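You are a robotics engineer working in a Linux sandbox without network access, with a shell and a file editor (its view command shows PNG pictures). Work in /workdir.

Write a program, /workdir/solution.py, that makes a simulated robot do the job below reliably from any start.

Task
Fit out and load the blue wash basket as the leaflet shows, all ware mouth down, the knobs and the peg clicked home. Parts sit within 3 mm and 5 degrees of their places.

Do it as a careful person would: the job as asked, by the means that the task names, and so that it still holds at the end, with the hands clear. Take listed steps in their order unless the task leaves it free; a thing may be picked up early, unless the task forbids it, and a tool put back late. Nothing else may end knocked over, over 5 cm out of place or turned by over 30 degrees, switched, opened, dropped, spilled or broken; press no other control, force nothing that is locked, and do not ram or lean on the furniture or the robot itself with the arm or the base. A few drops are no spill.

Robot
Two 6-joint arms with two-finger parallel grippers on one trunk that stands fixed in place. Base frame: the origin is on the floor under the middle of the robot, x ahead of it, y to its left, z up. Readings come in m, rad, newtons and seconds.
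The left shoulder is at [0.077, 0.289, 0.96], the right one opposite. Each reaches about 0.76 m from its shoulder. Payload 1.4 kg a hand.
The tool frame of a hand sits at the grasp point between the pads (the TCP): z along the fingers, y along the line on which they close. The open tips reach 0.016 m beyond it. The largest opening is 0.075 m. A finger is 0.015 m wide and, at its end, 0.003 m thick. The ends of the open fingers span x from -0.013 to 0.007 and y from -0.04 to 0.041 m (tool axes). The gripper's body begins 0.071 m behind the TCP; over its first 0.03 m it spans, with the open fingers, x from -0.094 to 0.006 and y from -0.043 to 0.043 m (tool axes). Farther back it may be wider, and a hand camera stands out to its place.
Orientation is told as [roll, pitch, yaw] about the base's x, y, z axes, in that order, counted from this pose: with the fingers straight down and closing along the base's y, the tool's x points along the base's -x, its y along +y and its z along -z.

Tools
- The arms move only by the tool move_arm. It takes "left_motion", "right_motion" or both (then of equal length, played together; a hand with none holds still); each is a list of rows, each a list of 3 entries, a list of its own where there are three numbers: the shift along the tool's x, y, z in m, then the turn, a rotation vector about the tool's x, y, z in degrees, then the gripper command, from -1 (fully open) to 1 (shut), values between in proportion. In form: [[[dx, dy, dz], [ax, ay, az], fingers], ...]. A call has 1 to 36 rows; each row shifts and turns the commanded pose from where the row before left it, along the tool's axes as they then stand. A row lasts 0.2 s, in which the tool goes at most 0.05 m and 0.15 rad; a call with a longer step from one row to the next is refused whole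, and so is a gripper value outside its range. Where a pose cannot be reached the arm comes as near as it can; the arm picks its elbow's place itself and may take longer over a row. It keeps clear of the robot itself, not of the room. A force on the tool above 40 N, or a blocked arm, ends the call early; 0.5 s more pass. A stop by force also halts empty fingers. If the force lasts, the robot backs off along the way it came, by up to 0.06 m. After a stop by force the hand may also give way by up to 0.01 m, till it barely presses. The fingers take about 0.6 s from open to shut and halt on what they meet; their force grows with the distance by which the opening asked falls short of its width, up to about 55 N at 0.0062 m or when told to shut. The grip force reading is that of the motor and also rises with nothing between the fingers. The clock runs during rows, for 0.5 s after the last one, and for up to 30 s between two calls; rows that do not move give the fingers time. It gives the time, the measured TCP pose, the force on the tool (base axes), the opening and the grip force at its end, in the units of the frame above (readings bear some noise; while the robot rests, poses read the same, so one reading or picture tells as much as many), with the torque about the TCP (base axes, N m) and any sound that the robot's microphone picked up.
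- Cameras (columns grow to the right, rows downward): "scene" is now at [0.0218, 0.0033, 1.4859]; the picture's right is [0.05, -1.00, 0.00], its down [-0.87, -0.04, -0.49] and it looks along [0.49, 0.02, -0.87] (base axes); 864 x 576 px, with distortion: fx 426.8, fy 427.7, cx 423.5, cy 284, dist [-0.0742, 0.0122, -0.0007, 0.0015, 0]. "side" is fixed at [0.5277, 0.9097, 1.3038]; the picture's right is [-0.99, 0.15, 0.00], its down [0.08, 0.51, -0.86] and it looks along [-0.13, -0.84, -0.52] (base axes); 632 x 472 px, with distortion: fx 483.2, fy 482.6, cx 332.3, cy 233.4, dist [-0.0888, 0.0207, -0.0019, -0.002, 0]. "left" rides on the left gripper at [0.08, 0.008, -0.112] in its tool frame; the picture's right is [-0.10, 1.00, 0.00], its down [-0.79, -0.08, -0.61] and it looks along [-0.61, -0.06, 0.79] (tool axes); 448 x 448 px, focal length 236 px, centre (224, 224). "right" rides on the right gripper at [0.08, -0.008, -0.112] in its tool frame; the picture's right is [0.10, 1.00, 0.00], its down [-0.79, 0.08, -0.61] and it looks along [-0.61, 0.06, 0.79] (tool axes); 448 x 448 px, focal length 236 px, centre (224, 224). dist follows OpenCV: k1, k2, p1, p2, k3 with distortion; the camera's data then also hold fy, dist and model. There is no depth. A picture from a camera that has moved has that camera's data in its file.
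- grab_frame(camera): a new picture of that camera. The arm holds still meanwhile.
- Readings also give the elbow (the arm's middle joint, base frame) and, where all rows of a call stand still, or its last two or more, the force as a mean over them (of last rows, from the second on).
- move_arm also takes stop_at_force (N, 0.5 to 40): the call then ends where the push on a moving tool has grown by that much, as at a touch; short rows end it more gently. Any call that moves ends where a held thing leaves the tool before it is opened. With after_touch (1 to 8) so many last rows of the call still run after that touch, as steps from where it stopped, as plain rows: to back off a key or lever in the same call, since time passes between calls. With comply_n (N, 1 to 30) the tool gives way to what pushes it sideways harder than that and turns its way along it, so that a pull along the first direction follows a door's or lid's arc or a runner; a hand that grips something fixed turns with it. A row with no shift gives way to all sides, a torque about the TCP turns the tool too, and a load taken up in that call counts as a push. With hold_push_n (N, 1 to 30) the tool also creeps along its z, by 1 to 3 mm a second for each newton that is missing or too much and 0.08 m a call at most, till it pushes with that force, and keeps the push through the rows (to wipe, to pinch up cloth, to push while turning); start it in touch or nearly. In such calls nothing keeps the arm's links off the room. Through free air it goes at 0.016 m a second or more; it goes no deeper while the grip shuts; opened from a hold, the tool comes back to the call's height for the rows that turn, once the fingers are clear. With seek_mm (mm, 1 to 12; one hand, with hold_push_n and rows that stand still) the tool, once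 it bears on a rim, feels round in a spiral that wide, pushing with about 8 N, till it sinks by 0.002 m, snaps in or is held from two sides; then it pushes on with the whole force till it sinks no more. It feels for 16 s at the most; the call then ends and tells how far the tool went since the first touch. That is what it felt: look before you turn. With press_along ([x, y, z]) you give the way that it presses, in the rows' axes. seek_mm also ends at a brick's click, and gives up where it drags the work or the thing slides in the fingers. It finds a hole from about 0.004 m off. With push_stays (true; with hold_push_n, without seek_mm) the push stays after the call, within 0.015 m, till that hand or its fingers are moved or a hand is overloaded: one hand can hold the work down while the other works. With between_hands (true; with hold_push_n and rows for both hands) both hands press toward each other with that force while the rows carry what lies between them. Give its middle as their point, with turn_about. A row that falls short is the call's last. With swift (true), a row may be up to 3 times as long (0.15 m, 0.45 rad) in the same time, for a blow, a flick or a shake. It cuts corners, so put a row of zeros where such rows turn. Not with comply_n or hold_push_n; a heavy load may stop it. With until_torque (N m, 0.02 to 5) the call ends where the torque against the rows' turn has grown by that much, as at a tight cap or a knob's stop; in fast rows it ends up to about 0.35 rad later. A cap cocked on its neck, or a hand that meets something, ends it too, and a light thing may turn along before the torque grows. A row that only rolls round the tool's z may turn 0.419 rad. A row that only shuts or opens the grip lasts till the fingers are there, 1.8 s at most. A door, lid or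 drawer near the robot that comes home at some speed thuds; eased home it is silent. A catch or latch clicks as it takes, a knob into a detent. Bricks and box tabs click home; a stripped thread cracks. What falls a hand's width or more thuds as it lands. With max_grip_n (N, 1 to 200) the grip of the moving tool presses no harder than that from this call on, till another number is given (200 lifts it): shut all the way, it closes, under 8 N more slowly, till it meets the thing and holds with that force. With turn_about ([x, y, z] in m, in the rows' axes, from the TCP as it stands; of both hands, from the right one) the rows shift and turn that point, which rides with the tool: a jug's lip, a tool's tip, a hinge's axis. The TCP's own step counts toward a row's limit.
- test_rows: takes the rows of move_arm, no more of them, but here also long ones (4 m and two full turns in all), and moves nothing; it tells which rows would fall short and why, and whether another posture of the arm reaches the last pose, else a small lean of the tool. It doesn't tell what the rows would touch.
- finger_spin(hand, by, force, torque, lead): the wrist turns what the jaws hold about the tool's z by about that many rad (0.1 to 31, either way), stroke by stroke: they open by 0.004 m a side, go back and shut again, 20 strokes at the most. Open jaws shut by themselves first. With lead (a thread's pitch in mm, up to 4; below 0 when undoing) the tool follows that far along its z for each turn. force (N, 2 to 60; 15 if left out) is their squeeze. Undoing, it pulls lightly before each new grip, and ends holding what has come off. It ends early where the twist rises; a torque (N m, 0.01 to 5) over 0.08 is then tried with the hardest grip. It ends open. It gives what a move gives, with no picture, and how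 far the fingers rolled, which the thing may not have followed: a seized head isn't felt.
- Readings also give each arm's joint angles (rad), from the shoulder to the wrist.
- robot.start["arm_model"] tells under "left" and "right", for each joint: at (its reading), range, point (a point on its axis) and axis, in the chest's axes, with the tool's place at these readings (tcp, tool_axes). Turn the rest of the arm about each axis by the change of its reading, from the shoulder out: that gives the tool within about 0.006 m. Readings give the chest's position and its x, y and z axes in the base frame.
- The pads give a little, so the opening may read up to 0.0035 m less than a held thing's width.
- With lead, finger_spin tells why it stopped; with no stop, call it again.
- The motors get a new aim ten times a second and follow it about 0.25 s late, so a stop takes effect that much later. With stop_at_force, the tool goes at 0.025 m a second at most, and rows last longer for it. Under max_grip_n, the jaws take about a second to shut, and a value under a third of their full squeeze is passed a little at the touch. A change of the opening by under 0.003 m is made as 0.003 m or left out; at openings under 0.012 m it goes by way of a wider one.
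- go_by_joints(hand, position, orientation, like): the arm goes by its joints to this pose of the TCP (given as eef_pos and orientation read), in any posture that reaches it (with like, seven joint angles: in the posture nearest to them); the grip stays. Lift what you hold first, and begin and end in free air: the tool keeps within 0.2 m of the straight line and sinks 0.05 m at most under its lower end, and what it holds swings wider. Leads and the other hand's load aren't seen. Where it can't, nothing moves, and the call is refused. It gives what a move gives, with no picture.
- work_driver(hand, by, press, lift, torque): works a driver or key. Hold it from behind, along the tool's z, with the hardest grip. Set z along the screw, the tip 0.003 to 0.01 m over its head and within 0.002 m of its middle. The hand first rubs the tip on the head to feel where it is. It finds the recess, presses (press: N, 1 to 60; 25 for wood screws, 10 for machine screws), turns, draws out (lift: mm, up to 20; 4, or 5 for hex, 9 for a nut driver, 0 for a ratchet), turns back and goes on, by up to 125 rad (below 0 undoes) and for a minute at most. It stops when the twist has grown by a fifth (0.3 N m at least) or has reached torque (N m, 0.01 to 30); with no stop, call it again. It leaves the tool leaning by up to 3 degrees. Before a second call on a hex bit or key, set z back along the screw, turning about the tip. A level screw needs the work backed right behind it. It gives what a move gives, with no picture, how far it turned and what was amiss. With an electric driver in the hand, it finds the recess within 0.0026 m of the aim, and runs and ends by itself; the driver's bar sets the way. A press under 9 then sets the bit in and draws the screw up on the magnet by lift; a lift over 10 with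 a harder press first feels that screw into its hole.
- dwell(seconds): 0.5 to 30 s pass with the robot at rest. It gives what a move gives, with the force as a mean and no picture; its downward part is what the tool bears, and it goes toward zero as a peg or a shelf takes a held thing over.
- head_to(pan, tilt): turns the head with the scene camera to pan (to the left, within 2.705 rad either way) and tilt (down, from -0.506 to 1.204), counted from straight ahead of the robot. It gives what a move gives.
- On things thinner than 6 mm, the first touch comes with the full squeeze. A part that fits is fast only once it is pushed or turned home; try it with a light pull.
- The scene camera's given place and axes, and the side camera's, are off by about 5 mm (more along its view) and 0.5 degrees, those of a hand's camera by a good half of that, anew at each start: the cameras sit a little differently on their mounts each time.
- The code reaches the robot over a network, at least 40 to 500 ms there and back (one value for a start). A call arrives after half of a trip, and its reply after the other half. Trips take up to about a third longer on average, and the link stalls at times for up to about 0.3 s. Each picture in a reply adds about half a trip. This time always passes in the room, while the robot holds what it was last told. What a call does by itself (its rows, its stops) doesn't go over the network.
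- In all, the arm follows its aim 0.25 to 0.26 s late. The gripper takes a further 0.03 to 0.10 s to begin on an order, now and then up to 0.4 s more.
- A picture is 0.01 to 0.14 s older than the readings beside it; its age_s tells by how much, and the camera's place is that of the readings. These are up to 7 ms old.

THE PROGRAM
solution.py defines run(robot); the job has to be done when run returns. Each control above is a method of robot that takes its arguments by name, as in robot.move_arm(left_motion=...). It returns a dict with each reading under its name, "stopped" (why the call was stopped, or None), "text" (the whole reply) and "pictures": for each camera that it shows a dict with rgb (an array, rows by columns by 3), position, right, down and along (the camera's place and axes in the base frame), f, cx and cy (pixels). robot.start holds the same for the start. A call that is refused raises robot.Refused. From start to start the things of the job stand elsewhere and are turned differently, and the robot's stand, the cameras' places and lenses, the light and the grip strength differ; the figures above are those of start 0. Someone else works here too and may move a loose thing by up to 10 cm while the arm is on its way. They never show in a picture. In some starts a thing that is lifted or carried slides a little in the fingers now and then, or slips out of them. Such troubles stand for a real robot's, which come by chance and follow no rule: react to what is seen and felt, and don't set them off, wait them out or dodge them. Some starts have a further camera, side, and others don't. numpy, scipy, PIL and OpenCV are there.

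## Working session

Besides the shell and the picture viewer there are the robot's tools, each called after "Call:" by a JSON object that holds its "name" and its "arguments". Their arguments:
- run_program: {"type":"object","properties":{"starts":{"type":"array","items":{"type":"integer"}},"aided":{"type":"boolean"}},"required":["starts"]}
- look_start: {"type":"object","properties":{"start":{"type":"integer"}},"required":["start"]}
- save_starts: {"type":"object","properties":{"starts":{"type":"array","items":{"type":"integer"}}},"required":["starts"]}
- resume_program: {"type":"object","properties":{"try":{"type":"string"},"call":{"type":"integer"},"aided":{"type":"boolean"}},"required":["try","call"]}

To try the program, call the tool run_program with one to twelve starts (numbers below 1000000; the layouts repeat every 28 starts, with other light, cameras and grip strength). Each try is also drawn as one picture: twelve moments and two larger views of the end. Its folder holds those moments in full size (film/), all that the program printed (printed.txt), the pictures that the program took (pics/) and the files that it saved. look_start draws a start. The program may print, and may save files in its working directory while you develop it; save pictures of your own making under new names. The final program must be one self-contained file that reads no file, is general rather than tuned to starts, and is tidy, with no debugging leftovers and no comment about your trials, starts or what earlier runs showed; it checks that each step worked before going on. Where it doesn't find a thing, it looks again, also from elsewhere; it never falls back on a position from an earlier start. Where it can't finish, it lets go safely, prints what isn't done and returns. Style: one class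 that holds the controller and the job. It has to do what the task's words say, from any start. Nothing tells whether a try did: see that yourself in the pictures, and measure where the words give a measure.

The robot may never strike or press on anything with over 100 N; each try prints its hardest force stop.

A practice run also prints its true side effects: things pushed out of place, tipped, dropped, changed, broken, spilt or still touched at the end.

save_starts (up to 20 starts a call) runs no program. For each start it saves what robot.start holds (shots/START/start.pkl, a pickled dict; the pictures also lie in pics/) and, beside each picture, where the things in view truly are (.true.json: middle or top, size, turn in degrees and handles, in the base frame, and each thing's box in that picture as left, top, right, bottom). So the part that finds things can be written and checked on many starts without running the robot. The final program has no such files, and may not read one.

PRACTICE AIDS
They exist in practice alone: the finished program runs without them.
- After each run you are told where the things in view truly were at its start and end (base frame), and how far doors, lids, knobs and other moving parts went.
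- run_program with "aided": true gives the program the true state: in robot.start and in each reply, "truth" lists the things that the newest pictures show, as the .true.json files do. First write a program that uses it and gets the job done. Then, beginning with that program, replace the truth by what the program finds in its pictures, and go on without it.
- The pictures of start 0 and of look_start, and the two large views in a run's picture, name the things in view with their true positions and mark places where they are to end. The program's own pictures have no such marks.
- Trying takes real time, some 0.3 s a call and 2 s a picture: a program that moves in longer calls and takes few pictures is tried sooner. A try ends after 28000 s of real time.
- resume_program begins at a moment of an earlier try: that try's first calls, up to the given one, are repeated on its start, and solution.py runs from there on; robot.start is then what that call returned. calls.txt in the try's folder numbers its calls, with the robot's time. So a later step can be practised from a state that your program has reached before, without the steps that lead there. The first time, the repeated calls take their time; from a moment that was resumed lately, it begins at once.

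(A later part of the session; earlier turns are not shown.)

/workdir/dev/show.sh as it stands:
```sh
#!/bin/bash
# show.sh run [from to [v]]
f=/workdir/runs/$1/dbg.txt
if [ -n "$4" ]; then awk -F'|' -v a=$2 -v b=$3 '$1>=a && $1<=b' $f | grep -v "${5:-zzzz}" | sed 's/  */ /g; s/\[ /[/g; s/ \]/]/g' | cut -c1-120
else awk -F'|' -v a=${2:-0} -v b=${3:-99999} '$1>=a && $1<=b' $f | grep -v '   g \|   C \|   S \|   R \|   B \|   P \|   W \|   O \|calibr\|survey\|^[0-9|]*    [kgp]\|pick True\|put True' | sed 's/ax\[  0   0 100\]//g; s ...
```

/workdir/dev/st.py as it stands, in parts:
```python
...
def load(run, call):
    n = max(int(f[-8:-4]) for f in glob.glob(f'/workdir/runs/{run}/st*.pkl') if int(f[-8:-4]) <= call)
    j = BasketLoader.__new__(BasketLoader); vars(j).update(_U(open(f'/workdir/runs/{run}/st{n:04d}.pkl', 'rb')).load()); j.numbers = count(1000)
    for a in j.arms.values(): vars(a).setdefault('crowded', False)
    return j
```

```bash
cd /workdir; cat src/d_vision.py; cat dev/y1.py dev/y10.py dev/st.py; ls runs/037*
```

```text
# ---------------------------------------------------------------- pictures

CONTRAST = {"blue": lambda r, g, b: b - r, "orange": lambda r, g, b: r - 0.8 * g - 0.2 * b,
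            "yellow": lambda r, g, b: g - b, "red": lambda r, g, b: r - g, "green": lambda r, g, b: g - r,
            "purple": lambda r, g, b: 70 * np.log((np.minimum(r, b) + 8) / (g + 8)),
            "dark": lambda r, g, b: -40 * np.log(8 + np.maximum(g, b)), "white": lambda r, g, b: (r + g) / 2}
HUES = {"blue": (205, 240), "orange": (11, 32), "yellow": (36, 62), "red": (-12, 10), "green": (105, 165),
        "purple": (262, 315)}


def make_view(picture):
    """A picture as a white-balanced pinhole view, with the camera's pose as it was read."""
    rgb, f = picture["rgb"].astype(np.float32), picture["f"]
    K = np.array([[f, 0, picture["cx"] - 0.5], [0, f, picture["cy"] - 0.5], [0, 0, 1]])
    valid = np.ones(rgb.shape[:2], np.uint8)
    if "dist" in picture:
        lens = K.copy()
        lens[1, 1] = picture.get("fy", f)
        maps = cv2.initUndistortRectifyMap(lens, np.array(picture["dist"]), None, K, rgb.shape[1::-1], cv2.CV_32FC1)
        rgb = cv2.remap(rgb, *maps, cv2.INTER_CUBIC).clip(0, 255)
    valid[:2], valid[-2:], valid[:, :2], valid[:, -2:] = 0, 0, 0, 0
    some = rgb[::6, ::6].reshape(-1, 3)
    grey = some[(some.min(1) > 0.7 * some.max(1)) & (some.min(1) > 60) & (some.max(1) < 240)]
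    if len(grey) > 50:
        rgb /= np.median(grey / grey.mean(1, keepdims=True), axis=0).astype(np.float32)
    axes = Rotation.from_matrix(np.array([picture[k] for k in ("right", "down", "along")]).T).as_matrix()
    return Record(rgb=rgb, f=f, centre=K[:2, 2], T=pose(picture["position"], axes), valid=valid, cache={})


def project(view, T, points):
    """The pixels of points given in the frame T."""
    p = apply(inv(view.T) @ T, points)
    return view.centre + view.f * p[..., :2] / np.maximum(p[..., 2:], 0.01)


def on_plane(view, pixels, z):
    """Where the rays through the pixels meet the level plane at height z."""
    xy = (np.asarray(pixels, float) - view.centre) / view.f
    rays = np.concatenate([xy, np.ones_like(xy[..., :1])], -1) @ view.T[:3, :3].T
    return view.T[:3, 3] + rays * (z - view.T[2, 3]) / np.minimum(rays[..., 2:], -1e-3)


def sample(image, pixels, border=cv2.BORDER_REPLICATE):
    flat = pixels.reshape(-1, 2).astype(np.float32)
    padded = np.vstack([flat, np.zeros((256 - len(flat) % 256, 2), np.float32)]).reshape(-1, 256, 2)
    values = cv2.remap(image, padded, None, cv2.INTER_LINEAR, borderMode=border)
    return values.reshape((-1,) + image.shape[2:])[:len(flat)].reshape(pixels.shape[:-1] + image.shape[2:])


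def is_valid(view, pixels):
    return sample(view.valid, pixels, cv2.BORDER_CONSTANT) > 0


def contrast(view, colour):
    """A picture in which things of that colour are bright; for steel and grey, all three channels."""
    if colour not in view.cache:
        image = cv2.GaussianBlur(view.rgb, (0, 0), 0.6)
        view.cache[colour] = CONTRAST[colour](*cv2.split(image)) if colour in CONTRAST else image
    return view.cache[colour]


def colour_mask(view, colour):
    if "hsv" not in view.cache:
        view.cache["hsv"] = cv2.cvtColor(cv2.GaussianBlur(view.rgb, (0, 0), 0.7), cv2.COLOR_RGB2HSV)
    hue, saturation, value = cv2.split(view.cache["hsv"])
    coloured = (saturation > 0.42) & (saturation * value > 16)
    if colour in HUES:
        low, high = HUES[colour]
        return (coloured & ((hue - low) % 360 < high - low)).astype(np.uint8)
    if colour != "dark":
        return (~coloured).astype(np.uint8)
    size = int(0.045 * view.f / (view.T[2, 3] - TABLE)) | 1
    around = cv2.morphologyEx(cv2.blur(value, (5, 5)), cv2.MORPH_CLOSE, np.ones((size, size)))
    return (~coloured & (value < 0.6 * around) & (value < 0.6 * np.percentile(value[::8, ::8], 85))).astype(np.uint8)


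def sharp_edges(view, reach):
    """In eight directions, how steep the sharp edges within reach pixels are; soft reflections do not count."""
    if ("sharp", reach) not in view.cache:
        fine, coarse = (np.abs(np.dstack(np.gradient(cv2.GaussianBlur(view.rgb.mean(2), (0, 0), blur))[::-1])
                               @ circle(16)[:8, :2].T) for blur in (0.8, 2.5))
        edges = (fine - coarse) * (fine > 0.93 * fine.max(2, keepdims=True))
        view.cache["sharp", reach] = cv2.dilate(edges.astype(np.float32), np.ones((3, 3)), iterations=reach)
    return view.cache["sharp", reach]


def pattern(view):
    """Where the picture shows strong, sharp detail, as on print or a grating."""
    return (sharp_edges(view, 2).max(2) > 7).astype(np.float32)


def fill_hull(image, pixels, value):
    hull = cv2.convexHull(np.clip(pixels, -2000, 3000).astype(np.float32))
    cv2.fillConvexPoly(image, np.round(hull * 16).astype(np.int32), value, cv2.LINE_8, 4)


def without(view, hulls, T, border=1):
    """The view with the silhouette of those convex pieces left out."""
    covered = np.zeros_like(view.valid)
    for corners in hulls:
        if apply(inv(view.T) @ T, corners)[:, 2].min() > 0.01:
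            fill_hull(covered, project(view, T, corners), 1)
    return Record(**{**vars(view), "valid": view.valid * (1 - cv2.dilate(covered, np.ones((3, 3)), iterations=border))})


def without_spheres(view, spheres):
    valid = view.valid.copy()
    for (x, y, z), radius in zip(apply(inv(view.T), spheres[:, :3]), spheres[:, 3]):
        if z > 0.05:
            pixel = view.centre + view.f * np.array([x, y]) / z
            cv2.circle(valid, pixel.astype(int), int(view.f * radius / z) + 1, 0, -1)
    return Record(**{**vars(view), "valid": valid})


def outline(view, hulls, T, spacing=4.0):
    """Points on the silhouette of a union of convex pieces, and its outward normals in the picture."""
    rings = []
    for corners in hulls:
        pixels = project(view, T, corners)
        order = cv2.convexHull(pixels.astype(np.float32), returnPoints=False)[:, 0]
        step = np.roll(pixels[order], -1, 0) - pixels[order]
        rings.append((corners[order], pixels[order], step, unit(np.c_[step[:, 1], -step[:, 0]])))
    points, normals = [], []
    for ring in rings:
        corners, pixels, step, normal = ring
        run = np.r_[0, np.cumsum(np.linalg.norm(step, axis=1) + 1e-9)]
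        at = np.linspace(0, run[-1], int(np.clip(run[-1] / spacing, 24, 300)), endpoint=False)
        i = np.searchsorted(run, at, "right") - 1
        t = ((at - run[i]) / (run[i + 1] - run[i]))[:, None]
        beyond = pixels[i] + t * step[i] + 0.4 * normal[i]
        free = np.ones(len(at), bool)
        for other in rings:
            if other is not ring:
                free &= (beyond @ other[3].T - (other[1] * other[3]).sum(1)).max(1) > 0
        points.append((corners[i] + t * (np.roll(corners, -1, 0)[i] - corners[i]))[free])
        normals.append(normal[i][free])
    return np.vstack(points), np.vstack(normals)


def edge_normals(view, edges, T):
    pixels = project(view, T, edges[:, :3])
    along = project(view, T, edges[:, :3] + 1e-4 * edges[:, 3:6]) - pixels
    outward = project(view, T, edges[:, :3] + 1e-4 * edges[:, 6:]) - pixels
    normals = unit(np.c_[along[:, 1], -along[:, 0]])
    return edges[:, :3], normals * np.sign((normals * outward).sum(1))[:, None]


def find_edges(view, image, pixels, normals, reach):
    """How far along each normal the image falls (or, in colour, changes) most steeply, and how steeply."""
    step = max(0.5, reach / 16)
    s = np.arange(-reach - 2 * step, reach + 2.1 * step, step)
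    line = pixels[:, None] + s[:, None] * normals[:, None]
    values = sample(image, line)
    fall = values[:, :-2] - values[:, 2:]
    if image.ndim == 3:
        fall = np.linalg.norm(fall, axis=2)
    fall, s = fall * is_valid(view, line)[:, 1:-1], s[1:-1]
    peaks = (fall[:, 1:-1] >= fall[:, :-2]) & (fall[:, 1:-1] > fall[:, 2:])
    k = (fall[:, 1:-1] * peaks * np.exp(-0.5 * (s[1:-1] / reach) ** 2)).argmax(1) + 1
    i = np.arange(len(k))
    a, b, c = fall[i, k - 1], fall[i, k], fall[i, k + 1]
    between = np.clip(0.5 * (a - c) / np.minimum(a - 2 * b + c, -1e-6), -1, 1)
    return s[k] + step * between, np.maximum(b, 0) * peaks[i, k - 1]


def doubt(shift, turn, T=None):
    """A pose's covariance from its spread along and about its own axes or, with T, those that T is given in."""
    axes = np.eye(6) if T is None else np.kron(np.eye(2), T[:3, :3].T)
    return axes @ np.diag(np.r_[np.ones(3) * shift, np.ones(3) * turn] ** 2) @ axes.T


def moved_doubt(covariance, T):
    """The covariance of a pose that is fixed to an uncertain one, which lies at T as seen from it."""
    lever = np.kron(np.eye(2), T[:3, :3])
    lever[:3, 3:] = np.cross(T[:3, 3], T[:3, :3].T).T
    return lever @ covariance @ lever.T


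def fit_edges(view, image, model, T, covariance, reaches, solids=(), prior=None, strong=20.0):
    """Moves the pose T till the model's edge points lie on the image's edges.

    model(T) gives the points and their normals; the covariance tells how far the pose may lie from the prior.
    Blur makes things look a little swollen or shrunk, so that is fitted too. The result holds the pose,
    the information that the image gave, and the share of the edges found.
    """
    prior, weight, swell = T if prior is None else prior, np.linalg.inv(covariance), 0.0
    result = Record(T=T, score=0.0, count=0, information=np.zeros((6, 6)))
    for reach in reaches:
        points, normals = model(T)
        pixels = project(view, T, points)
        seen = is_valid(view, pixels) & (apply(inv(view.T) @ T, points)[:, 2] > 0.02)
        seen[seen] = ~hidden(view.T[:3, 3], apply(T, points[seen]), solids)
        if seen.sum() < 8:
            return result
        points, normals, pixels = points[seen], normals[seen], pixels[seen]
        offset, strength = find_edges(view, image, pixels, normals, reach)
        target, trust = pixels + offset[:, None] * normals, np.clip(strength / strong, 0, 1) ** 2
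        noise = 0.35 + 0.12 * reach
        for scale in (4 * noise, 2 * noise, noise, noise):
            C = inv(view.T) @ T
            p = apply(C, points)
            error = ((target - project(view, T, points)) * normals).sum(1)
            g = np.c_[normals, -(normals * p[:, :2]).sum(1) / p[:, 2]] * view.f / p[:, 2:] @ C[:3, :3]
            J = np.c_[g, np.cross(points, g)]
            w = trust / (1 + ((error - swell) / scale) ** 2) ** 2 / noise**2 * min(0.5, 150 / len(points))
            share = w / (w.sum() + 1 / 0.8**2)
            weighted = (J - share @ J) * w[:, None]
            information = J.T @ weighted
            step = np.linalg.solve(information + weight, weighted.T @ error - weight @ to_vector(inv(prior) @ T))
            T, swell = T @ to_pose(step), share @ (error - J @ step)
        found = np.sqrt(trust) * np.exp(-0.5 * ((error - np.clip(swell, -0.8, 0.8)) / (1.5 * noise)) ** 2)
        result = Record(T=T, score=found.mean(), count=found.sum(), information=information,
                        points=points, pixels=pixels, normals=normals, found=found)
    return result

from st import *
import time
def loadex(path):
    d,i,views,truth=pickle.load(open(path,'rb'))
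    j = BasketLoader.__new__(BasketLoader); vars(j).update(sys.modules['st']._U(io.BytesIO(d)).load()); j.numbers=count(1000)
    return j,j.parts[i],views,truth
def ov(view,fits,name,scale=3,crop=None):
    im=cv2.resize(view.rgb.clip(0,255).astype(np.uint8),None,fx=scale,fy=scale,interpolation=cv2.INTER_CUBIC)
    for fit,col in zip(fits,[(255,255,0),(0,255,255),(255,0,0)]):
        for p,f in zip(fit.pixels,fit.found): cv2.circle(im,tuple(int(x) for x in np.round(((p+.5)*scale-.5)*16)),16,col if f>.4 else (255,0,255),-1,cv2.LINE_AA,4)
    return im
if __name__=='__main__':
    j,p,views,truth=loadex('/workdir/runs/035_start309/ex0406.pkl')
    kind=p.kind; solids=j.standing(p); point=j.pose_of(p)[:3,3]
    print([(q.kind.name,(j.pose_of(q)[:3,3]*1e3).round()) for q in j.parts if q.frame=='table' and q.kind in WARE])
    nearby=lambda pts: np.linalg.norm((pts-point)[:,:2],axis=1)<0.06
    for first,second in (views,views[::-1]):
        g=scan(first,kind,[np.eye(3)],j.support,nearby); print('scan',[(round(s,2),(T[:3,3]*1e3).round()) for s,T in g[:4]])
        fits=find_part(first,kind,any_attitudes(kind,p.T),j.support,0,nearby,solids,True)
        fits+=find_part(first,kind,[np.eye(3)],j.support,0,nearby,solids,False)
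        for fit in fits:
            other=fit_part(second,kind,fit.T,fit.covariance+3*LOOK_NOISE,11,solids)
            f2=fit_part(first,kind,other.T,other.covariance+3*LOOK_NOISE,5,solids)
            print('%.2f %.2f'%(fit.score,fit.rank),(fit.T[:3,3]*1e3).round(),fit.T[:3,2],'| %.2f %.2f'%(other.score,f2.score),(other.T[:3,3]*1e3).round())
from y4 import *
def three(run):
    start,pics=S[run]; view=make_view(dict(pics[0],rgb=cv2.imdecode(pics[0]['rgb'],1)))
    j=BasketLoader(Record(start=start)); j.scene_views=lambda:iter([view]); j.survey(); out=[]
    for p in j.of_kind(SAUCE_POT):
        t=time.time(); j.parts.remove(p)
        fits=find_part(view,SAUCE_POT,attitudes(SAUCE_POT,True),j.support,0,j.on_table,j.standing(),True)
        d=[np.linalg.norm((f.T-p.T)[:2,3]) for f in fits]; k=next((i for i,x in enumerate(d) if x<.015),None)
        false=[f for f,x in zip(fits,d) if x>.03]
        out.append('%s %s / false %s t%.0f'%(k,k is not None and '%.2f sm%.2f'%(fits[k].rank,smoothness(view,SAUCE_POT,fits[k])),false and '%.2f sm%.2f %s'%(false[0].rank,smoothness(view,SAUCE_POT,false[0]),(false[0].T[:2,3]*1e3).round()),time.time()-t)); j.parts.append(p)
    return run+' '+' | '.join(out)
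if __name__=='__main__':
    for r in Pool(2).imap(three,list(S)[-8:]): print(r,flush=True)
# load(run, call) -> (module namespace, job) from a checkpoint with the current sources
import glob, pickle, io, sys, os
import numpy as np
np.set_printoptions(precision=3, suppress=True, linewidth=160)
M = {}
exec(compile(''.join(open(f).read() for f in sorted(glob.glob('/workdir/src/[a-z]_*.py'))), 'src', 'exec'), M)
M['_say'] = lambda *a: None
globals().update({k: v for k, v in M.items() if not k.startswith('__')})
class _U(pickle.Unpickler):
    def persistent_load(self, p): return STEPS[p[1]] if p[0] == 'k' else STEPS[p[1]].places[p[2]]
def load(run, call):
    n = max(int(f[-8:-4]) for f in glob.glob(f'/workdir/runs/{run}/st*.pkl') if int(f[-8:-4]) <= call)
    j = BasketLoader.__new__(BasketLoader); vars(j).update(_U(open(f'/workdir/runs/{run}/st{n:04d}.pkl', 'rb')).load()); j.numbers = count(1000)
    for a in j.arms.values(): vars(a).setdefault('crowded', False)
    return j
runs/037_solution.py

runs/037_start314:
calls.txt
dbg.txt
ex0176.pkl
ex0197.pkl
ex0247.pkl
ex0270.pkl
ex0287.pkl
ex0426.pkl
ex0462.pkl
ex0600.pkl
ex0620.pkl
ex0634.pkl
ex0644.pkl
ex0652.pkl
ex0660.pkl
film
film.png
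log.pkl
o0048_Pr.jpg
o0056_Pr.jpg
o0060_Pl.jpg
o0062_Pl.jpg
o0068_Pl.jpg
o0070_Pl.jpg
o0072_Pr.jpg
o0116_Pl.jpg
o0118_Pl.jpg
o0121_Pl.jpg
o0127_Pl.jpg
o0129_Pl.jpg
o0131_Pr.jpg
o0152_Pl.jpg
o0154_Pl.jpg
o0157_Pr.jpg
o0159_Pr.jpg
o0164_Pr.jpg
o0179_Pl.jpg
o0184_Pl.jpg
o0186_Pl.jpg
o0200_Pl.jpg
o0207_Pl.jpg
o0209_Pl.jpg
o0212_Pr.jpg
o0229_Pl.jpg
o0232_Pr.jpg
o0237_Pr.jpg
o0254_Pr.jpg
o0257_Pr.jpg
o0262_Pr.jpg
o0277_Pr.jpg
o0282_Pl.jpg
o0319_Pr.jpg
o0321_Pr.jpg
o0326_Pr.jpg
o0328_Pr.jpg
o0330_Pl.jpg
o0362_Pr.jpg
o0364_Pr.jpg
o0368_Pl.jpg
o0373_Pl.jpg
o0375_Pl.jpg
o0378_Pr.jpg
o0407_Pl.jpg
o0410_Pr.jpg
o0416_Pr.jpg
o0440_Pr.jpg
o0443_Pr.jpg
o0451_Pr.jpg
o0462_Pl.jpg
o0465_Pl.jpg
o0470_Pl.jpg
o0472_Pl.jpg
o0475_Pr.jpg
o0489_Pl.jpg
o0491_Pl.jpg
o0494_Pl.jpg
o0499_Pl.jpg
o0501_Pl.jpg
o0503_Pr.jpg
o0517_Pl.jpg
o0520_Pr.jpg
o0522_Pr.jpg
o0527_Pr.jpg
o0530_Pr.jpg
o0533_Pl.jpg
o0554_Pr.jpg
o0557_Pr.jpg
o0559_Pr.jpg
o0561_Pr.jpg
o0563_Pr.jpg
o0565_Pr.jpg
o0567_Pr.jpg
o0582_Pr.jpg
o0585_Pr.jpg
o0587_Pr.jpg
o0589_Pr.jpg
o0600_Pr.jpg
o0603_Pr.jpg
o0605_Pr.jpg
o0607_Pr.jpg
o0609_Pr.jpg
o0620_Pr.jpg
o0623_Pr.jpg
o0634_Pr.jpg
o0637_Pr.jpg
o0639_Pr.jpg
o0644_Pr.jpg
o0647_Pr.jpg
o0652_Pr.jpg
o0655_Pr.jpg
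pics
printed.txt
solution.py
st0044.pkl
st0118.pkl
st0154.pkl
st0168.pkl
st0192.pkl
st0229.pkl
st0241.pkl
st0265.pkl
st0282.pkl
st0312.pkl
st0364.pkl
st0407.pkl
st0420.pkl
st0454.pkl
st0491.pkl
st0517.pkl
st0554.pkl
st0595.pkl
st0607.pkl
st0615.pkl
st0629.pkl
st0639.pkl
st0647.pkl
st0655.pkl
st0684.pkl

runs/037_start316:
calls.txt
dbg.txt
ex0078.pkl
ex0103.pkl
ex0173.pkl
ex0253.pkl
ex0290.pkl
ex0304.pkl
ex0322.pkl
ex0338.pkl
ex0361.pkl
ex0393.pkl
ex0431.pkl
ex0454.pkl
ex0486.pkl
ex0602.pkl
ex0701.pkl
film
film.png
log.pkl
o0049_Pr.jpg
o0053_Pr.jpg
o0057_Pr.jpg
o0061_Pl.jpg
o0063_Pl.jpg
o0068_Pl.jpg
o0085_Pr.jpg
o0089_Pl.jpg
o0094_Pl.jpg
o0114_Pr.jpg
o0116_Pr.jpg
o0121_Pr.jpg
o0124_Pr.jpg
o0126_Pl.jpg
o0130_Br.jpg
o0154_Pr.jpg
o0156_Pr.jpg
o0160_Pl.jpg
o0176_Pl.jpg
o0182_Pl.jpg
o0184_Pl.jpg
o0188_Pr.jpg
o0219_Pl.jpg
o0221_Pl.jpg
o0224_Pr.jpg
o0229_Pr.jpg
o0232_Pr.jpg
o0235_Pl.jpg
o0239_Pr.jpg
o0241_Pr.jpg
o0253_Pr.jpg
o0257_Pl.jpg
o0263_Pl.jpg
o0265_Pl.jpg
o0267_Pr.jpg
o0281_Pl.jpg
o0283_Pl.jpg
o0285_Pl.jpg
o0292_Pl.jpg
o0308_Pr.jpg
o0324_Pl.jpg
o0350_Pr.jpg
o0364_Pr.jpg
o0373_Pr.jpg
o0375_Pr.jpg
o0378_Pr.jpg
o0393_Pr.jpg
o0396_Pr.jpg
o0403_Pr.jpg
o0405_Pr.jpg
o0407_Pl.jpg
o0409_Br.jpg
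o0409_Pr.jpg
o0410_Pl.jpg
o0412_Br.jpg
o0412_Pr.jpg
o0413_Pl.jpg
o0419_Pr.jpg
o0421_Pr.jpg
o0423_Pr.jpg
o0433_Pl.jpg
o0438_Pl.jpg
o0441_Pl.jpg
o0457_Pl.jpg
o0464_Pl.jpg
o0467_Pl.jpg
o0486_Pr.jpg
o0490_Pl.jpg
o0492_Pl.jpg
o0497_Pl.jpg
o0499_Pl.jpg
o0501_Pr.jpg
o0527_Pl.jpg
o0529_Pl.jpg
o0532_Pl.jpg
o0539_Pl.jpg
o0541_Pl.jpg
o0543_Pr.jpg
o0555_Pl.jpg
o0558_Pr.jpg
o0566_Pr.jpg
o0569_Pr.jpg
o0572_Pl.jpg
o0592_Pr.jpg
o0594_Pr.jpg
o0597_Pr.jpg
o0686_Pr.jpg
o0691_Pr.jpg
o0701_Pl.jpg
pics
printed.txt
solution.py
st0045.pkl
st0071.pkl
st0097.pkl
st0156.pkl
st0167.pkl
st0221.pkl
st0248.pkl
st0285.pkl
st0300.pkl
st0315.pkl
st0332.pkl
st0356.pkl
st0388.pkl
st0426.pkl
st0450.pkl
st0479.pkl
st0529.pkl
st0555.pkl
st0594.pkl
st0597.pkl
st0694.pkl

runs/037_start318:
calls.txt
dbg.txt
ex0149.pkl
ex0180.pkl
ex0233.pkl
ex0264.pkl
ex0288.pkl
ex0303.pkl
ex0317.pkl
ex0329.pkl
ex0342.pkl
ex0354.pkl
ex0366.pkl
ex0378.pkl
ex0390.pkl
ex0408.pkl
ex0431.pkl
ex0557.pkl
ex0620.pkl
ex0644.pkl
ex0667.pkl
film
film.png
log.pkl
o0048_Pr.jpg
o0052_Pr.jpg
o0056_Pr.jpg
o0060_Pl.jpg
o0062_Pl.jpg
o0067_Pl.jpg
o0069_Pl.jpg
o0071_Pr.jpg
o0099_Pl.jpg
o0101_Pl.jpg
o0104_Pl.jpg
o0110_Pl.jpg
o0112_Pl.jpg
o0113_Pr.jpg
o0126_Pl.jpg
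o0129_Pr.jpg
o0131_Pr.jpg
o0137_Pr.jpg
o0157_Pr.jpg
o0160_Pr.jpg
o0162_Pr.jpg
o0170_Pr.jpg
o0180_Pl.jpg
o0183_Pl.jpg
o0188_Pl.jpg
o0190_Pl.jpg
o0193_Pr.jpg
o0216_Pl.jpg
o0219_Pl.jpg
o0224_Pl.jpg
o0247_Pl.jpg
o0251_Pl.jpg
o0253_Pl.jpg
o0272_Pr.jpg
o0276_Pr.jpg
o0288_Pr.jpg
o0291_Pr.jpg
o0303_Pr.jpg
o0305_Pr.jpg
o0307_Pr.jpg
o0317_Pr.jpg
o0319_Pr.jpg
o0329_Pr.jpg
o0331_Pr.jpg
o0342_Pr.jpg
o0344_Pr.jpg
o0354_Pr.jpg
o0356_Pr.jpg
o0366_Pr.jpg
o0368_Pr.jpg
o0378_Pr.jpg
o0382_Pr.jpg
o0385_Pr.jpg
o0390_Pr.jpg
o0394_Pl.jpg
o0396_Pl.jpg
o0408_Pr.jpg
o0412_Pl.jpg
o0414_Pl.jpg
o0416_Pl.jpg
o0422_Pl.jpg
o0429_Bl.jpg
o0443_Pr.jpg
o0448_Pr.jpg
o0450_Pr.jpg
o0452_Pl.jpg
o0481_Pr.jpg
o0483_Pr.jpg
o0486_Pr.jpg
o0488_Pr.jpg
o0493_Pr.jpg
o0496_Pr.jpg
o0498_Pl.jpg
o0500_Br.jpg
o0500_Pr.jpg
o0501_Pl.jpg
o0516_Pr.jpg
o0518_Pr.jpg
o0521_Pr.jpg
o0523_Pr.jpg
o0525_Pr.jpg
o0527_Pr.jpg
o0532_Pr.jpg
o0534_Pr.jpg
o0536_Pl.jpg
o0542_Pr.jpg
o0544_Pr.jpg
o0557_Pr.jpg
o0561_Pl.jpg
o0563_Pl.jpg
o0568_Pl.jpg
o0570_Pl.jpg
o0572_Pr.jpg
o0575_Bl.jpg
o0602_Pl.jpg
o0604_Pl.jpg
o0607_Pl.jpg
o0609_Pl.jpg
o0622_Pl.jpg
o0628_Pl.jpg
o0630_Pl.jpg
o0647_Pl.jpg
o0653_Pl.jpg
o0655_Pl.jpg
o0670_Pl.jpg
o0675_Pl.jpg
o0677_Pl.jpg
o0679_Pr.jpg
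o0698_Pl.jpg
o0700_Pl.jpg
o0703_Pr.jpg
o0705_Pr.jpg
o0707_Br.jpg
o0707_Pr.jpg
o0709_Pr.jpg
o0711_Pr.jpg
o0713_Pr.jpg
o0715_Pr.jpg
o0717_Pr.jpg
o0721_Pl.jpg
o0726_Pl.jpg
o0728_Pl.jpg
o0730_Pr.jpg
pics
printed.txt
solution.py
st0044.pkl
st0101.pkl
st0126.pkl
st0141.pkl
st0173.pkl
st0216.pkl
st0227.pkl
st0259.pkl
st0283.pkl
st0298.pkl
st0313.pkl
st0325.pkl
st0338.pkl
st0350.pkl
st0362.pkl
st0374.pkl
st0385.pkl
st0403.pkl
st0425.pkl
st0483.pkl
st0518.pkl
st0525.pkl
st0552.pkl
st0604.pkl
st0615.pkl
st0640.pkl
st0662.pkl
st0700.pkl

runs/037_start319:
calls.txt
dbg.txt
ex0150.pkl
ex0166.pkl
ex0186.pkl
ex0200.pkl
ex0214.pkl
ex0229.pkl
ex0327.pkl
ex0444.pkl
ex0459.pkl
ex0474.pkl
ex0482.pkl
film
film.png
log.pkl
o0060_Pr.jpg
o0064_Pr.jpg
o0068_Pr.jpg
o0071_Pr.jpg
o0078_Pr.jpg
o0080_Pr.jpg
o0083_Pl.jpg
o0100_Pr.jpg
o0103_Pr.jpg
o0105_Pr.jpg
o0111_Pr.jpg
o0113_Pr.jpg
o0115_Pl.jpg
o0133_Pr.jpg
o0136_Pr.jpg
o0141_Pr.jpg
o0157_Pr.jpg
o0160_Pr.jpg
o0166_Pr.jpg
o0169_Pr.jpg
o0171_Pr.jpg
o0186_Pr.jpg
o0189_Pr.jpg
o0200_Pr.jpg
o0203_Pr.jpg
o0214_Pr.jpg
o0217_Pr.jpg
o0258_Pr.jpg
o0261_Pr.jpg
o0266_Pr.jpg
o0268_Pr.jpg
o0270_Pl.jpg
o0281_Pr.jpg
o0283_Pr.jpg
o0286_Pr.jpg
o0291_Pr.jpg
o0293_Pr.jpg
o0295_Pl.jpg
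o0308_Pr.jpg
o0310_Pr.jpg
o0313_Pr.jpg
o0318_Pr.jpg
o0327_Pr.jpg
o0330_Pr.jpg
o0335_Pr.jpg
o0337_Pr.jpg
o0340_Pl.jpg
o0365_Pr.jpg
o0367_Pr.jpg
o0370_Pr.jpg
o0375_Pr.jpg
o0377_Pr.jpg
o0379_Pl.jpg
o0411_Pr.jpg
o0413_Pr.jpg
o0416_Pr.jpg
o0418_Pr.jpg
o0420_Pr.jpg
o0422_Pr.jpg
o0424_Pr.jpg
o0426_Pr.jpg
o0428_Pr.jpg
o0430_Pr.jpg
o0433_Pr.jpg
o0444_Pr.jpg
o0448_Pr.jpg
o0459_Pr.jpg
o0463_Pr.jpg
o0474_Pr.jpg
o0477_Pr.jpg
pics
printed.txt
solution.py
st0056.pkl
st0100.pkl
st0133.pkl
st0144.pkl
st0160.pkl
st0180.pkl
st0194.pkl
st0208.pkl
st0223.pkl
st0254.pkl
st0283.pkl
st0310.pkl
st0321.pkl
st0367.pkl
st0413.pkl
st0439.pkl
st0454.pkl
st0469.pkl
st0477.pkl
st0506.pkl
```

```bash
cd /workdir; cat dev/pv.py dev/v.sh; for r in 314 316 318 319; do echo $r; grep -n "scene" runs/037_start$r/calls.txt | head -30 | cut -c1-100; done; grep -n -i "drop\|examine\|search" runs/037_start319/dbg.txt | head -40 | cut -c1-200
```

```text
# pv.py RUN cols scale N[:x,y,w,h] ... raw pictures by call number (hand pictures turned upright)
import sys,pickle,cv2,numpy as np
run,cols,sc=sys.argv[1],int(sys.argv[2]),float(sys.argv[3]); ims=[]; logs={}
for n in sys.argv[4:]:
    n,*crop=n.split(':'); run,n=n.split('/') if '/' in n else (run,n); n=int(n)
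    if run not in logs: logs[run]=pickle.load(open(f'/workdir/runs/{run}/log.pkl','rb'))
    L=logs[run]; off=0
    while not L[n-off][2].get('pictures'): off+=1
    c,p=list(L[n-off][2]['pictures'].items())[0]; im=cv2.imdecode(p['rgb'],1)[...,::-1]
    if c!='scene': im=im[::-1,::-1]
    if crop: x,y,w,h=map(int,crop[0].split(',')); im=im[y:y+h,x:x+w]
    im=(255*(im/255.)**0.75).astype(np.uint8)
    im=cv2.resize(np.ascontiguousarray(im),None,fx=sc,fy=sc,interpolation=cv2.INTER_CUBIC if sc>1 else cv2.INTER_AREA); cv2.putText(im,str(n-off)+c[0],(3,14),0,.5,(0,255,255),1); ims.append(im)
H=max(i.shape[0] for i in ims); W=max(i.shape[1] for i in ims); ims=[cv2.copyMakeBorder(i,0,H-i.shape[0],0,W-i.shape[1],0) for i in ims]
while len(ims)%cols: ims.append(ims[0]*0)
cv2.imwrite('/workdir/v/a.png',np.vstack([np.hstack(ims[i:i+cols]) for i in range(0,len(ims),cols)]))
#!/bin/bash
# v.sh run from to [exclude]
/workdir/dev/show.sh $1 $2 $3 v "${4:-   g }" | sed 's/^\([0-9]*\)|[0-9]*/\1/; s/True/T/; s/ ax\[0 0 100\]//g; s/ divider//' | cut -c1-${W:-95}
314
316
318
319
37:60|134  examine knob True [ 414 -196  758] ax[  0   0 100]   t5
42:64|148  examine knob True [ 419 -358  758] ax[  0   0 100]   t6
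45:68|163  examine peg True [ 336 -345  750] ax[ 53 -85   0]   t6
108:150|306  examine sauce pot False [ 633 -342  779] ax[  0   0 100]   t36
109:153|343  search sauce pot True ['[ 394 -380  766] ax[-100   -7    0]']
118:157|358  examine sauce pot True [ 386 -374  769] ax[ -4  95 -30]   t63
130:166|411  examine sauce pot True [ 383 -369  777] ax[ -3  96 -29]   t64
155:186|479  examine sauce pot True [ 385 -373  773] ax[ -4  96 -27]   t58
176:200|539  examine sauce pot True [ 385 -371  771] ax[ -3  98 -20]   t72
197:214|599  examine sauce pot True [ 385 -371  769] ax[ -3  98 -18]   t60
205:229|662  examine sauce pot False [ 387 -375  770] ax[ -4  98 -17]   t58
206:232|698  search sauce pot True ['[ 394 -380  766] ax[-100   -7    0]']
207:236|713  examine sauce pot False [ 394 -380  766] ax[-100   -7    0]   t63
208:239|748  search sauce pot True ['[756 163 766] ax[-13  99   0]']
210:244|763  examine sauce pot False [756 163 766] ax[-13  99   0]   t6
211:247|774  search sauce pot True ['[755 156 770] ax[-11 -99   0]']
212:251|789  examine sauce pot False [755 156 770] ax[-11 -99   0]   t6
213:254|801  search sauce pot True ['[ 335 -278  767] ax[  -9 -100    0]']
221:258|818  examine sauce pot True [ 339 -284  768] ax[ -9 -99   8]   t70
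286:327|975  examine tasting cup True [ 604 -187  781] ax[  0   0 100]   t5
387:444|1198  examine sauce pot True [ 340 -289  763] ax[ -9 -99   8]   t71
401:459|1264  examine sauce pot True [ 340 -294  763] ax[ -8 -99   7]   t89
415:474|1331  examine sauce pot True [ 377 -249  779] ax[-12  99  11]   t106
419:482|1385  examine sauce pot False [ 377 -249  779] ax[-12  99  11]   t91
420:485|1422  search sauce pot True ['[ 631 -207  775] ax[   9 -100    0]']
421:489|1440  examine sauce pot False [ 631 -207  775] ax[   9 -100    0]   t55
422:492|1477  search sauce pot True ['[ 626 -364  775] ax[   7 -100    0]']
423:496|1496  examine sauce pot False [ 626 -364  775] ax[   7 -100    0]   t69
424:499|1533  search sauce pot True ['[755 156 770] ax[-10 -99   0]']
425:503|1548  examine sauce pot False [755 156 770] ax[-10 -99   0]   t7
426:506|1561  search sauce pot True ['[ 335 -278  767] ax[  -9 -100    0]']
```

```bash
cd /workdir; for r in 314 316 318; do echo $r; grep -n -i "inject\|examine sauce\|search" runs/037_start$r/dbg.txt | cut -d: -f2- | head -40 | cut -c1-120; done; cat dev/inj.py; python3 - <<E
import pickle
L=pickle.load(open('/workdir/runs/037_start319/log.pkl','rb'))
print(len(L), [ (i,L[i][0],L[i][1]) for i in range(150,156)]); print(L[153][2].keys())
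E
```

```text
314
165|337   INJECT row 11 of 19
176|367  examine sauce pot True [479 100 775] ax[-89  45  -4]   t48
197|439  examine sauce pot True [593 196 771] ax[  0   0 100]   t52
238|546   INJECT row 17 of 27
247|569  examine sauce pot False [509  25 779] ax[  0   0 100]   t43
250|606  search sauce pot True ['[472 -74 774] ax[ 76 -65   0]']
254|626  examine sauce pot True [471 -73 768] ax[ 79 -61  -9]   t11
270|674  examine sauce pot False [ 483 -160  779] ax[  0   0 100]   t50
273|710  search sauce pot True ['[589 -10 766] ax[ -9 100   0]']
277|727  examine sauce pot True [606 -42 830] ax[ 9 99 14]   t35
287|789  examine sauce pot False [606 -42 830] ax[ 9 99 14]   t34
290|826  search sauce pot True ['[476 680 767] ax[57 82  0]']
295|844  examine sauce pot False [476 680 767] ax[57 82  0]   t7
298|857  search sauce pot True ['[ 638 -224  774] ax[14 99  0]']
302|874  examine sauce pot False [ 638 -224  774] ax[14 99  0]   t42
305|912  search sauce pot True ['[643 696 768] ax[-99  15   0]']
309|926  examine sauce pot False [643 696 768] ax[-99  15   0]   t5
312|939  search sauce pot True ['[583 -12 774] ax[  -4 -100    0]']
316|954  examine sauce pot False [583 -12 774] ax[  -4 -100    0]   t35
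417|1154   INJECT row 9 of 21
429|1184  search tasting cup True ['[653 -89 781] ax[  0   0 100]', '[ 509 -120  781] ax[  0   1 100]']
436|1210  search tasting cup True ['[653 -89 781] ax[  0   0 100]', '[ 434 -146  781] ax[  0   0 100]']
451|1247   INJECT row 18 of 24
570|1489  search sauce pot True ['[522 564 766] ax[100  -8   0]']
574|1507  examine sauce pot False [522 564 766] ax[100  -8   0]   t57
577|1544  search sauce pot True ['[ 338 -267  767] ax[  -8 -100    0]']
582|1564  examine sauce pot True [ 273 -255  790] ax[85  9 52]   t99
600|1628  examine sauce pot True [ 266 -189  775] ax[  8 100   2]   t17
620|1722  examine sauce pot True [ 270 -155  773] ax[ 12 -94 -32]   t16
634|1782  examine sauce pot True [ 255 -115  765] ax[ 14 -99  -7]   t16
644|1836  examine sauce pot True [ 296 -129  790] ax[-47 -64  61]   t18
652|1884  examine sauce pot True [266 -71 767] ax[-99 -10   2]   t14
660|1918  examine sauce pot False [266 -71 767] ax[-99 -10   2]   t11
663|1934  search sauce pot True ['[590 126 766] ax[-19  98   0]']
667|1950  examine sauce pot False [590 126 766] ax[-19  98   0]   t40
670|1988  search sauce pot True ['[482 249 767] ax[ 99 -11   0]']
674|2005  examine sauce pot False [482 249 767] ax[ 99 -11   0]   t55
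677|2041  search sauce pot True ['[ 339 -208  767] ax[ -8 100   0]']
681|2059  examine sauce pot False [ 339 -208  767] ax[ -8 100   0]   t67
684|2097  search sauce pot True ['[629 -12 766] ax[ -1 100   0]']
316
68|192   INJECT row 7 of 21
78|220  examine sauce pot False [526  29 779] ax[  0   0 100]   t45
81|258  search sauce pot True ['[ 571 -167  779] ax[  0   0 100]', '[ 654 -249  779] ax[  0   0 100]', '[489 -52 779] ax
85|277  examine sauce pot True [489 -53 779] ax[  0   0 100]   t10
94|312   INJECT row 11 of 32
103|334  examine sauce pot False [507  34 779] ax[  0   0 100]   t39
106|372  search sauce pot True ['[ 573 -168  779] ax[  0   0 100]', '[ 654 -249  779] ax[  0   0 100]', '[780 318 767] a
110|388  examine sauce pot True [780 313 783] ax[ 75 -66  -1]   t33
173|536  examine sauce pot True [516 167 779] ax[  0   0 100]   t52
253|718  examine sauce pot True [423 -95 779] ax[  0   0 100]   t11
290|809  examine sauce pot True [507 104 772] ax[99 -9 -8]   t45
304|867  examine sauce pot True [506 105 772] ax[ 99  -9 -10]   t50
322|944  examine sauce pot True [498 102 771] ax[ 99 -10  -7]   t50
338|1005  examine sauce pot False [496 102 779] ax[  0   0 100]   t47
341|1042  search sauce pot True ['[780 313 783] ax[ 75 -66  -1]', '[421 115 774] ax[ 54 -84  -1]']
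345|1060  examine sauce pot True [423 116 770] ax[ 58 -81  -9]   t59
361|1133  examine sauce pot True [424 118 770] ax[ 59 -80  -9]   t72
393|1238  examine sauce pot True [ 486 -174  803] ax[  0   0 100]   t11
431|1331  examine sauce pot True [480  87 772] ax[ 91 -41  -1]   t51
454|1410  examine sauce pot True [608 247 763] ax[-56  83  -8]   t70
486|1513  examine sauce pot True [458 -93 779] ax[  0   0 100]   t17
623|1821  search tasting cup False ['[648 -87 781] ax[  0   0 100]']
643|1868  search tasting cup False ['[648 -87 781] ax[  0   0 100]']
663|1915  search tasting cup False ['[648 -87 781] ax[  0   0 100]']
683|1961  search tasting cup False ['[648 -87 781] ax[  0   0 100]']
691|1980   INJECT row 11 of 18
721|2062  search tasting cup False ['[469  57 771] ax[-78 -60 -14]']
741|2108  search tasting cup False ['[469  57 771] ax[-78 -60 -14]']
318
138|313   INJECT row 12 of 24
149|344  examine sauce pot False [485  59 779] ax[  0   0 100]   t43
152|381  search sauce pot True ['[ 561 -252  779] ax[  0   0 100]', '[508 -34 766] ax[ 22 -98   0]']
157|401  examine sauce pot True [500 -34 766] ax[ 16 -98  12]   t9
170|435   INJECT row 18 of 24
180|468  examine sauce pot True [466 102 779] ax[  0   0 100]   t51
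224|580   INJECT row 13 of 32
233|606  examine sauce pot False [420 157 779] ax[  0   0 100]   t54
236|643  search sauce pot True ['[318 552 774] ax[-99  17   0]']
240|659  examine sauce pot False [318 552 774] ax[-99  17   0]   t64
243|696  search sauce pot True ['[301 374 766] ax[-17 -99   0]']
247|713  examine sauce pot True [295 377 766] ax[-13 -99 -10]   t59
264|782  examine sauce pot False [305 385 766] ax[-19 -98 -10]   t58
267|818  search sauce pot True ['[ 311 -259  774] ax[-100   -9    0]']
272|835  examine sauce pot True [ 249 -235  774] ax[   9 -100   -2]   t61
288|904  examine sauce pot True [ 242 -242  774] ax[  -7 -100   -5]   t60
303|971  examine sauce pot True [ 240 -247  773] ax[  -7 -100   -3]   t66
317|1028  examine sauce pot True [ 241 -252  771] ax[  -7 -100   -3]   t76
329|1082  examine sauce pot True [ 242 -252  770] ax[  -7 -100   -3]   t61
342|1138  examine sauce pot True [ 242 -252  770] ax[  -7 -100   -3]   t62
354|1193  examine sauce pot True [ 242 -252  770] ax[  -7 -100   -3]   t71
366|1247  examine sauce pot True [ 242 -253  771] ax[  -7 -100   -3]   t82
378|1303  examine sauce pot True [ 277 -223  787] ax[ 34 -22 -92]   t88
390|1395  examine sauce pot True [ 249 -215  767] ax[ -9 100  -1]   t82
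408|1474  examine sauce pot True [ 289 -253  797] ax[97 -1 26]   t92
422|1531   INJECT row 15 of 25
434|1564  search tasting cup True ['[555 -85 781] ax[  0   0 100]', '[ 393 -251  779] ax[  0   1 100]', '[424  45 781] a
_INJECT={'sa':(12,27,.6),'ta':(12,27,.8),'n':4,'early':0}
507 [(150, 'grab_frame', {'camera': 'right'}), (151, 'move_arm', {'right_motion': [[[-0.0001, 0.0001, 0.0], [-0.0, -0.0, -0.01], -1.0], [[-0.0049, 0.0053, 0.002], [-0.32, -0.02, -0.74], -1.0], [[-0.0002, 0.0002, 0.0001], [-0.01, 0.0, -0.03], -1.0], [[0.005, -0.0049, -0.0227], [2.11, 0.03, 2.2], -1.0], [[0.0041, -0.0003, -0.0203], [1.11, -0.04, 2.28], -1.0], [[0.0068, 0.0002, -0.0286], [1.58, -0.09, 3.25], -1.0], [[0.008, 0.0006, -0.0278], [1.59, -0.14, 3.27], -1.0], [[0.0092, 0.001, -0.0268], [1.58, -0.18, 3.28], -1.0], [[0.0104, 0.0013, -0.026], [1.58, -0.23, 3.28], -1.0], [[0.0115, 0.0014, -0.0248], [1.57, -0.27, 3.29], -1.0], [[0.0126, 0.0014, -0.0238], [1.57, -0.33, 3.3], -1.0], [[0.0136, 0.0013, -0.0225], [1.57, -0.36, 3.3], -1.0], [[0.0147, 0.0012, -0.0212], [1.55, -0.42, 3.31], -1.0], [[0.0155, 0.001, -0.0199], [1.55, -0.46, 3.32], -1.0], [[0.0163, 0.0006, -0.0185], [1.54, -0.5, 3.32], -1.0], [[0.017, 0.0002, -0.017], [1.52, -0.56, 3.32], -1.0], [[0.0176, -0.0001, -0.0155], [1.52, -0.6, 3.33], -1.0], [[0.0181, -0.0007, -0.014], [1.5, -0.65, 3.34], -1.0], [[0.0185, -0.0012, -0.0125], [1.48, -0.69, 3.34], -1.0], [[0.0188, -0.0017, -0.0108], [1.47, -0.74, 3.34], -1.0], [[0.0189, -0.0022, -0.0093], [1.45, -0.79, 3.34], -1.0], [[0.0132, -0.0021, -0.0056], [1.0, -0.58, 2.34], -1.0], [[0.0057, -0.001, -0.0021], [0.43, -0.25, 1.01], -1.0], [[-0.0, 0.0, -0.0], [-0.0, -0.0, -0.0], -1.0], [[-0.0, 0.0, -0.0], [-0.0, -0.0, -0.0], -1.0]]}), (152, 'head_to', {'pan': 0.1, 'tilt': 1.0}), (153, 'grab_frame',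 {'camera': 'scene'}), (154, 'move_arm', {'right_motion': [[[-0.0, 0.0013, 0.0], [-0.19, 0.0, -0.03], -1.0], [[0.0, 0.0021, 0.0], [-0.46, 0.01, -1.42], -1.0], [[0.0, 0.0001, 0.0], [-0.02, -0.0, -0.07], -1.0], [[-0.0081, 0.0017, 0.0129], [-0.17, 1.38, 1.31], -1.0], [[-0.0136, 0.0045, 0.0091], [-0.59, 0.3, 1.38], -1.0], [[-0.0097, 0.0059, 0.0213], [-0.38, 2.41, 2.02], -1.0], [[-0.0086, 0.0065, 0.022], [-0.22, 2.41, 1.99], -1.0], [[-0.0074, 0.0071, 0.0228], [-0.08, 2.43, 1.98], -1.0], [[-0.0061, 0.0075, 0.0235], [0.08, 2.42, 1.97], -1.0], [[-0.0047, 0.0077, 0.0242], [0.22, 2.4, 1.95], -1.0], [[-0.0035, 0.0079, 0.0248], [0.38, 2.38, 1.95], -1.0], [[-0.002, 0.0077, 0.0255], [0.52, 2.35, 1.93], -1.0], [[-0.0007, 0.0077, 0.026], [0.67, 2.31, 1.92], -1.0], [[0.0006, 0.0072, 0.0265], [0.82, 2.25, 1.92], -1.0], [[0.0019, 0.0068, 0.0271], [0.95, 2.2, 1.92], -1.0], [[0.0032, 0.0062, 0.0275], [1.09, 2.13, 1.91], -1.0], [[0.0028, 0.0038, 0.0195], [0.85, 1.45, 1.33], -1.0], [[0.0013, 0.0016, 0.0085], [0.38, 0.61, 0.57], -1.0], [[0.0, 0.0, -0.0], [-0.0, 0.0, 0.0], -1.0], [[0.0, 0.0, -0.0], [-0.0, 0.0, 0.0], -1.0]]}), (155, 'grab_frame', {'camera': 'right'})]
dict_keys(['stopped', 'text', 'taken', 'pictures'])
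```

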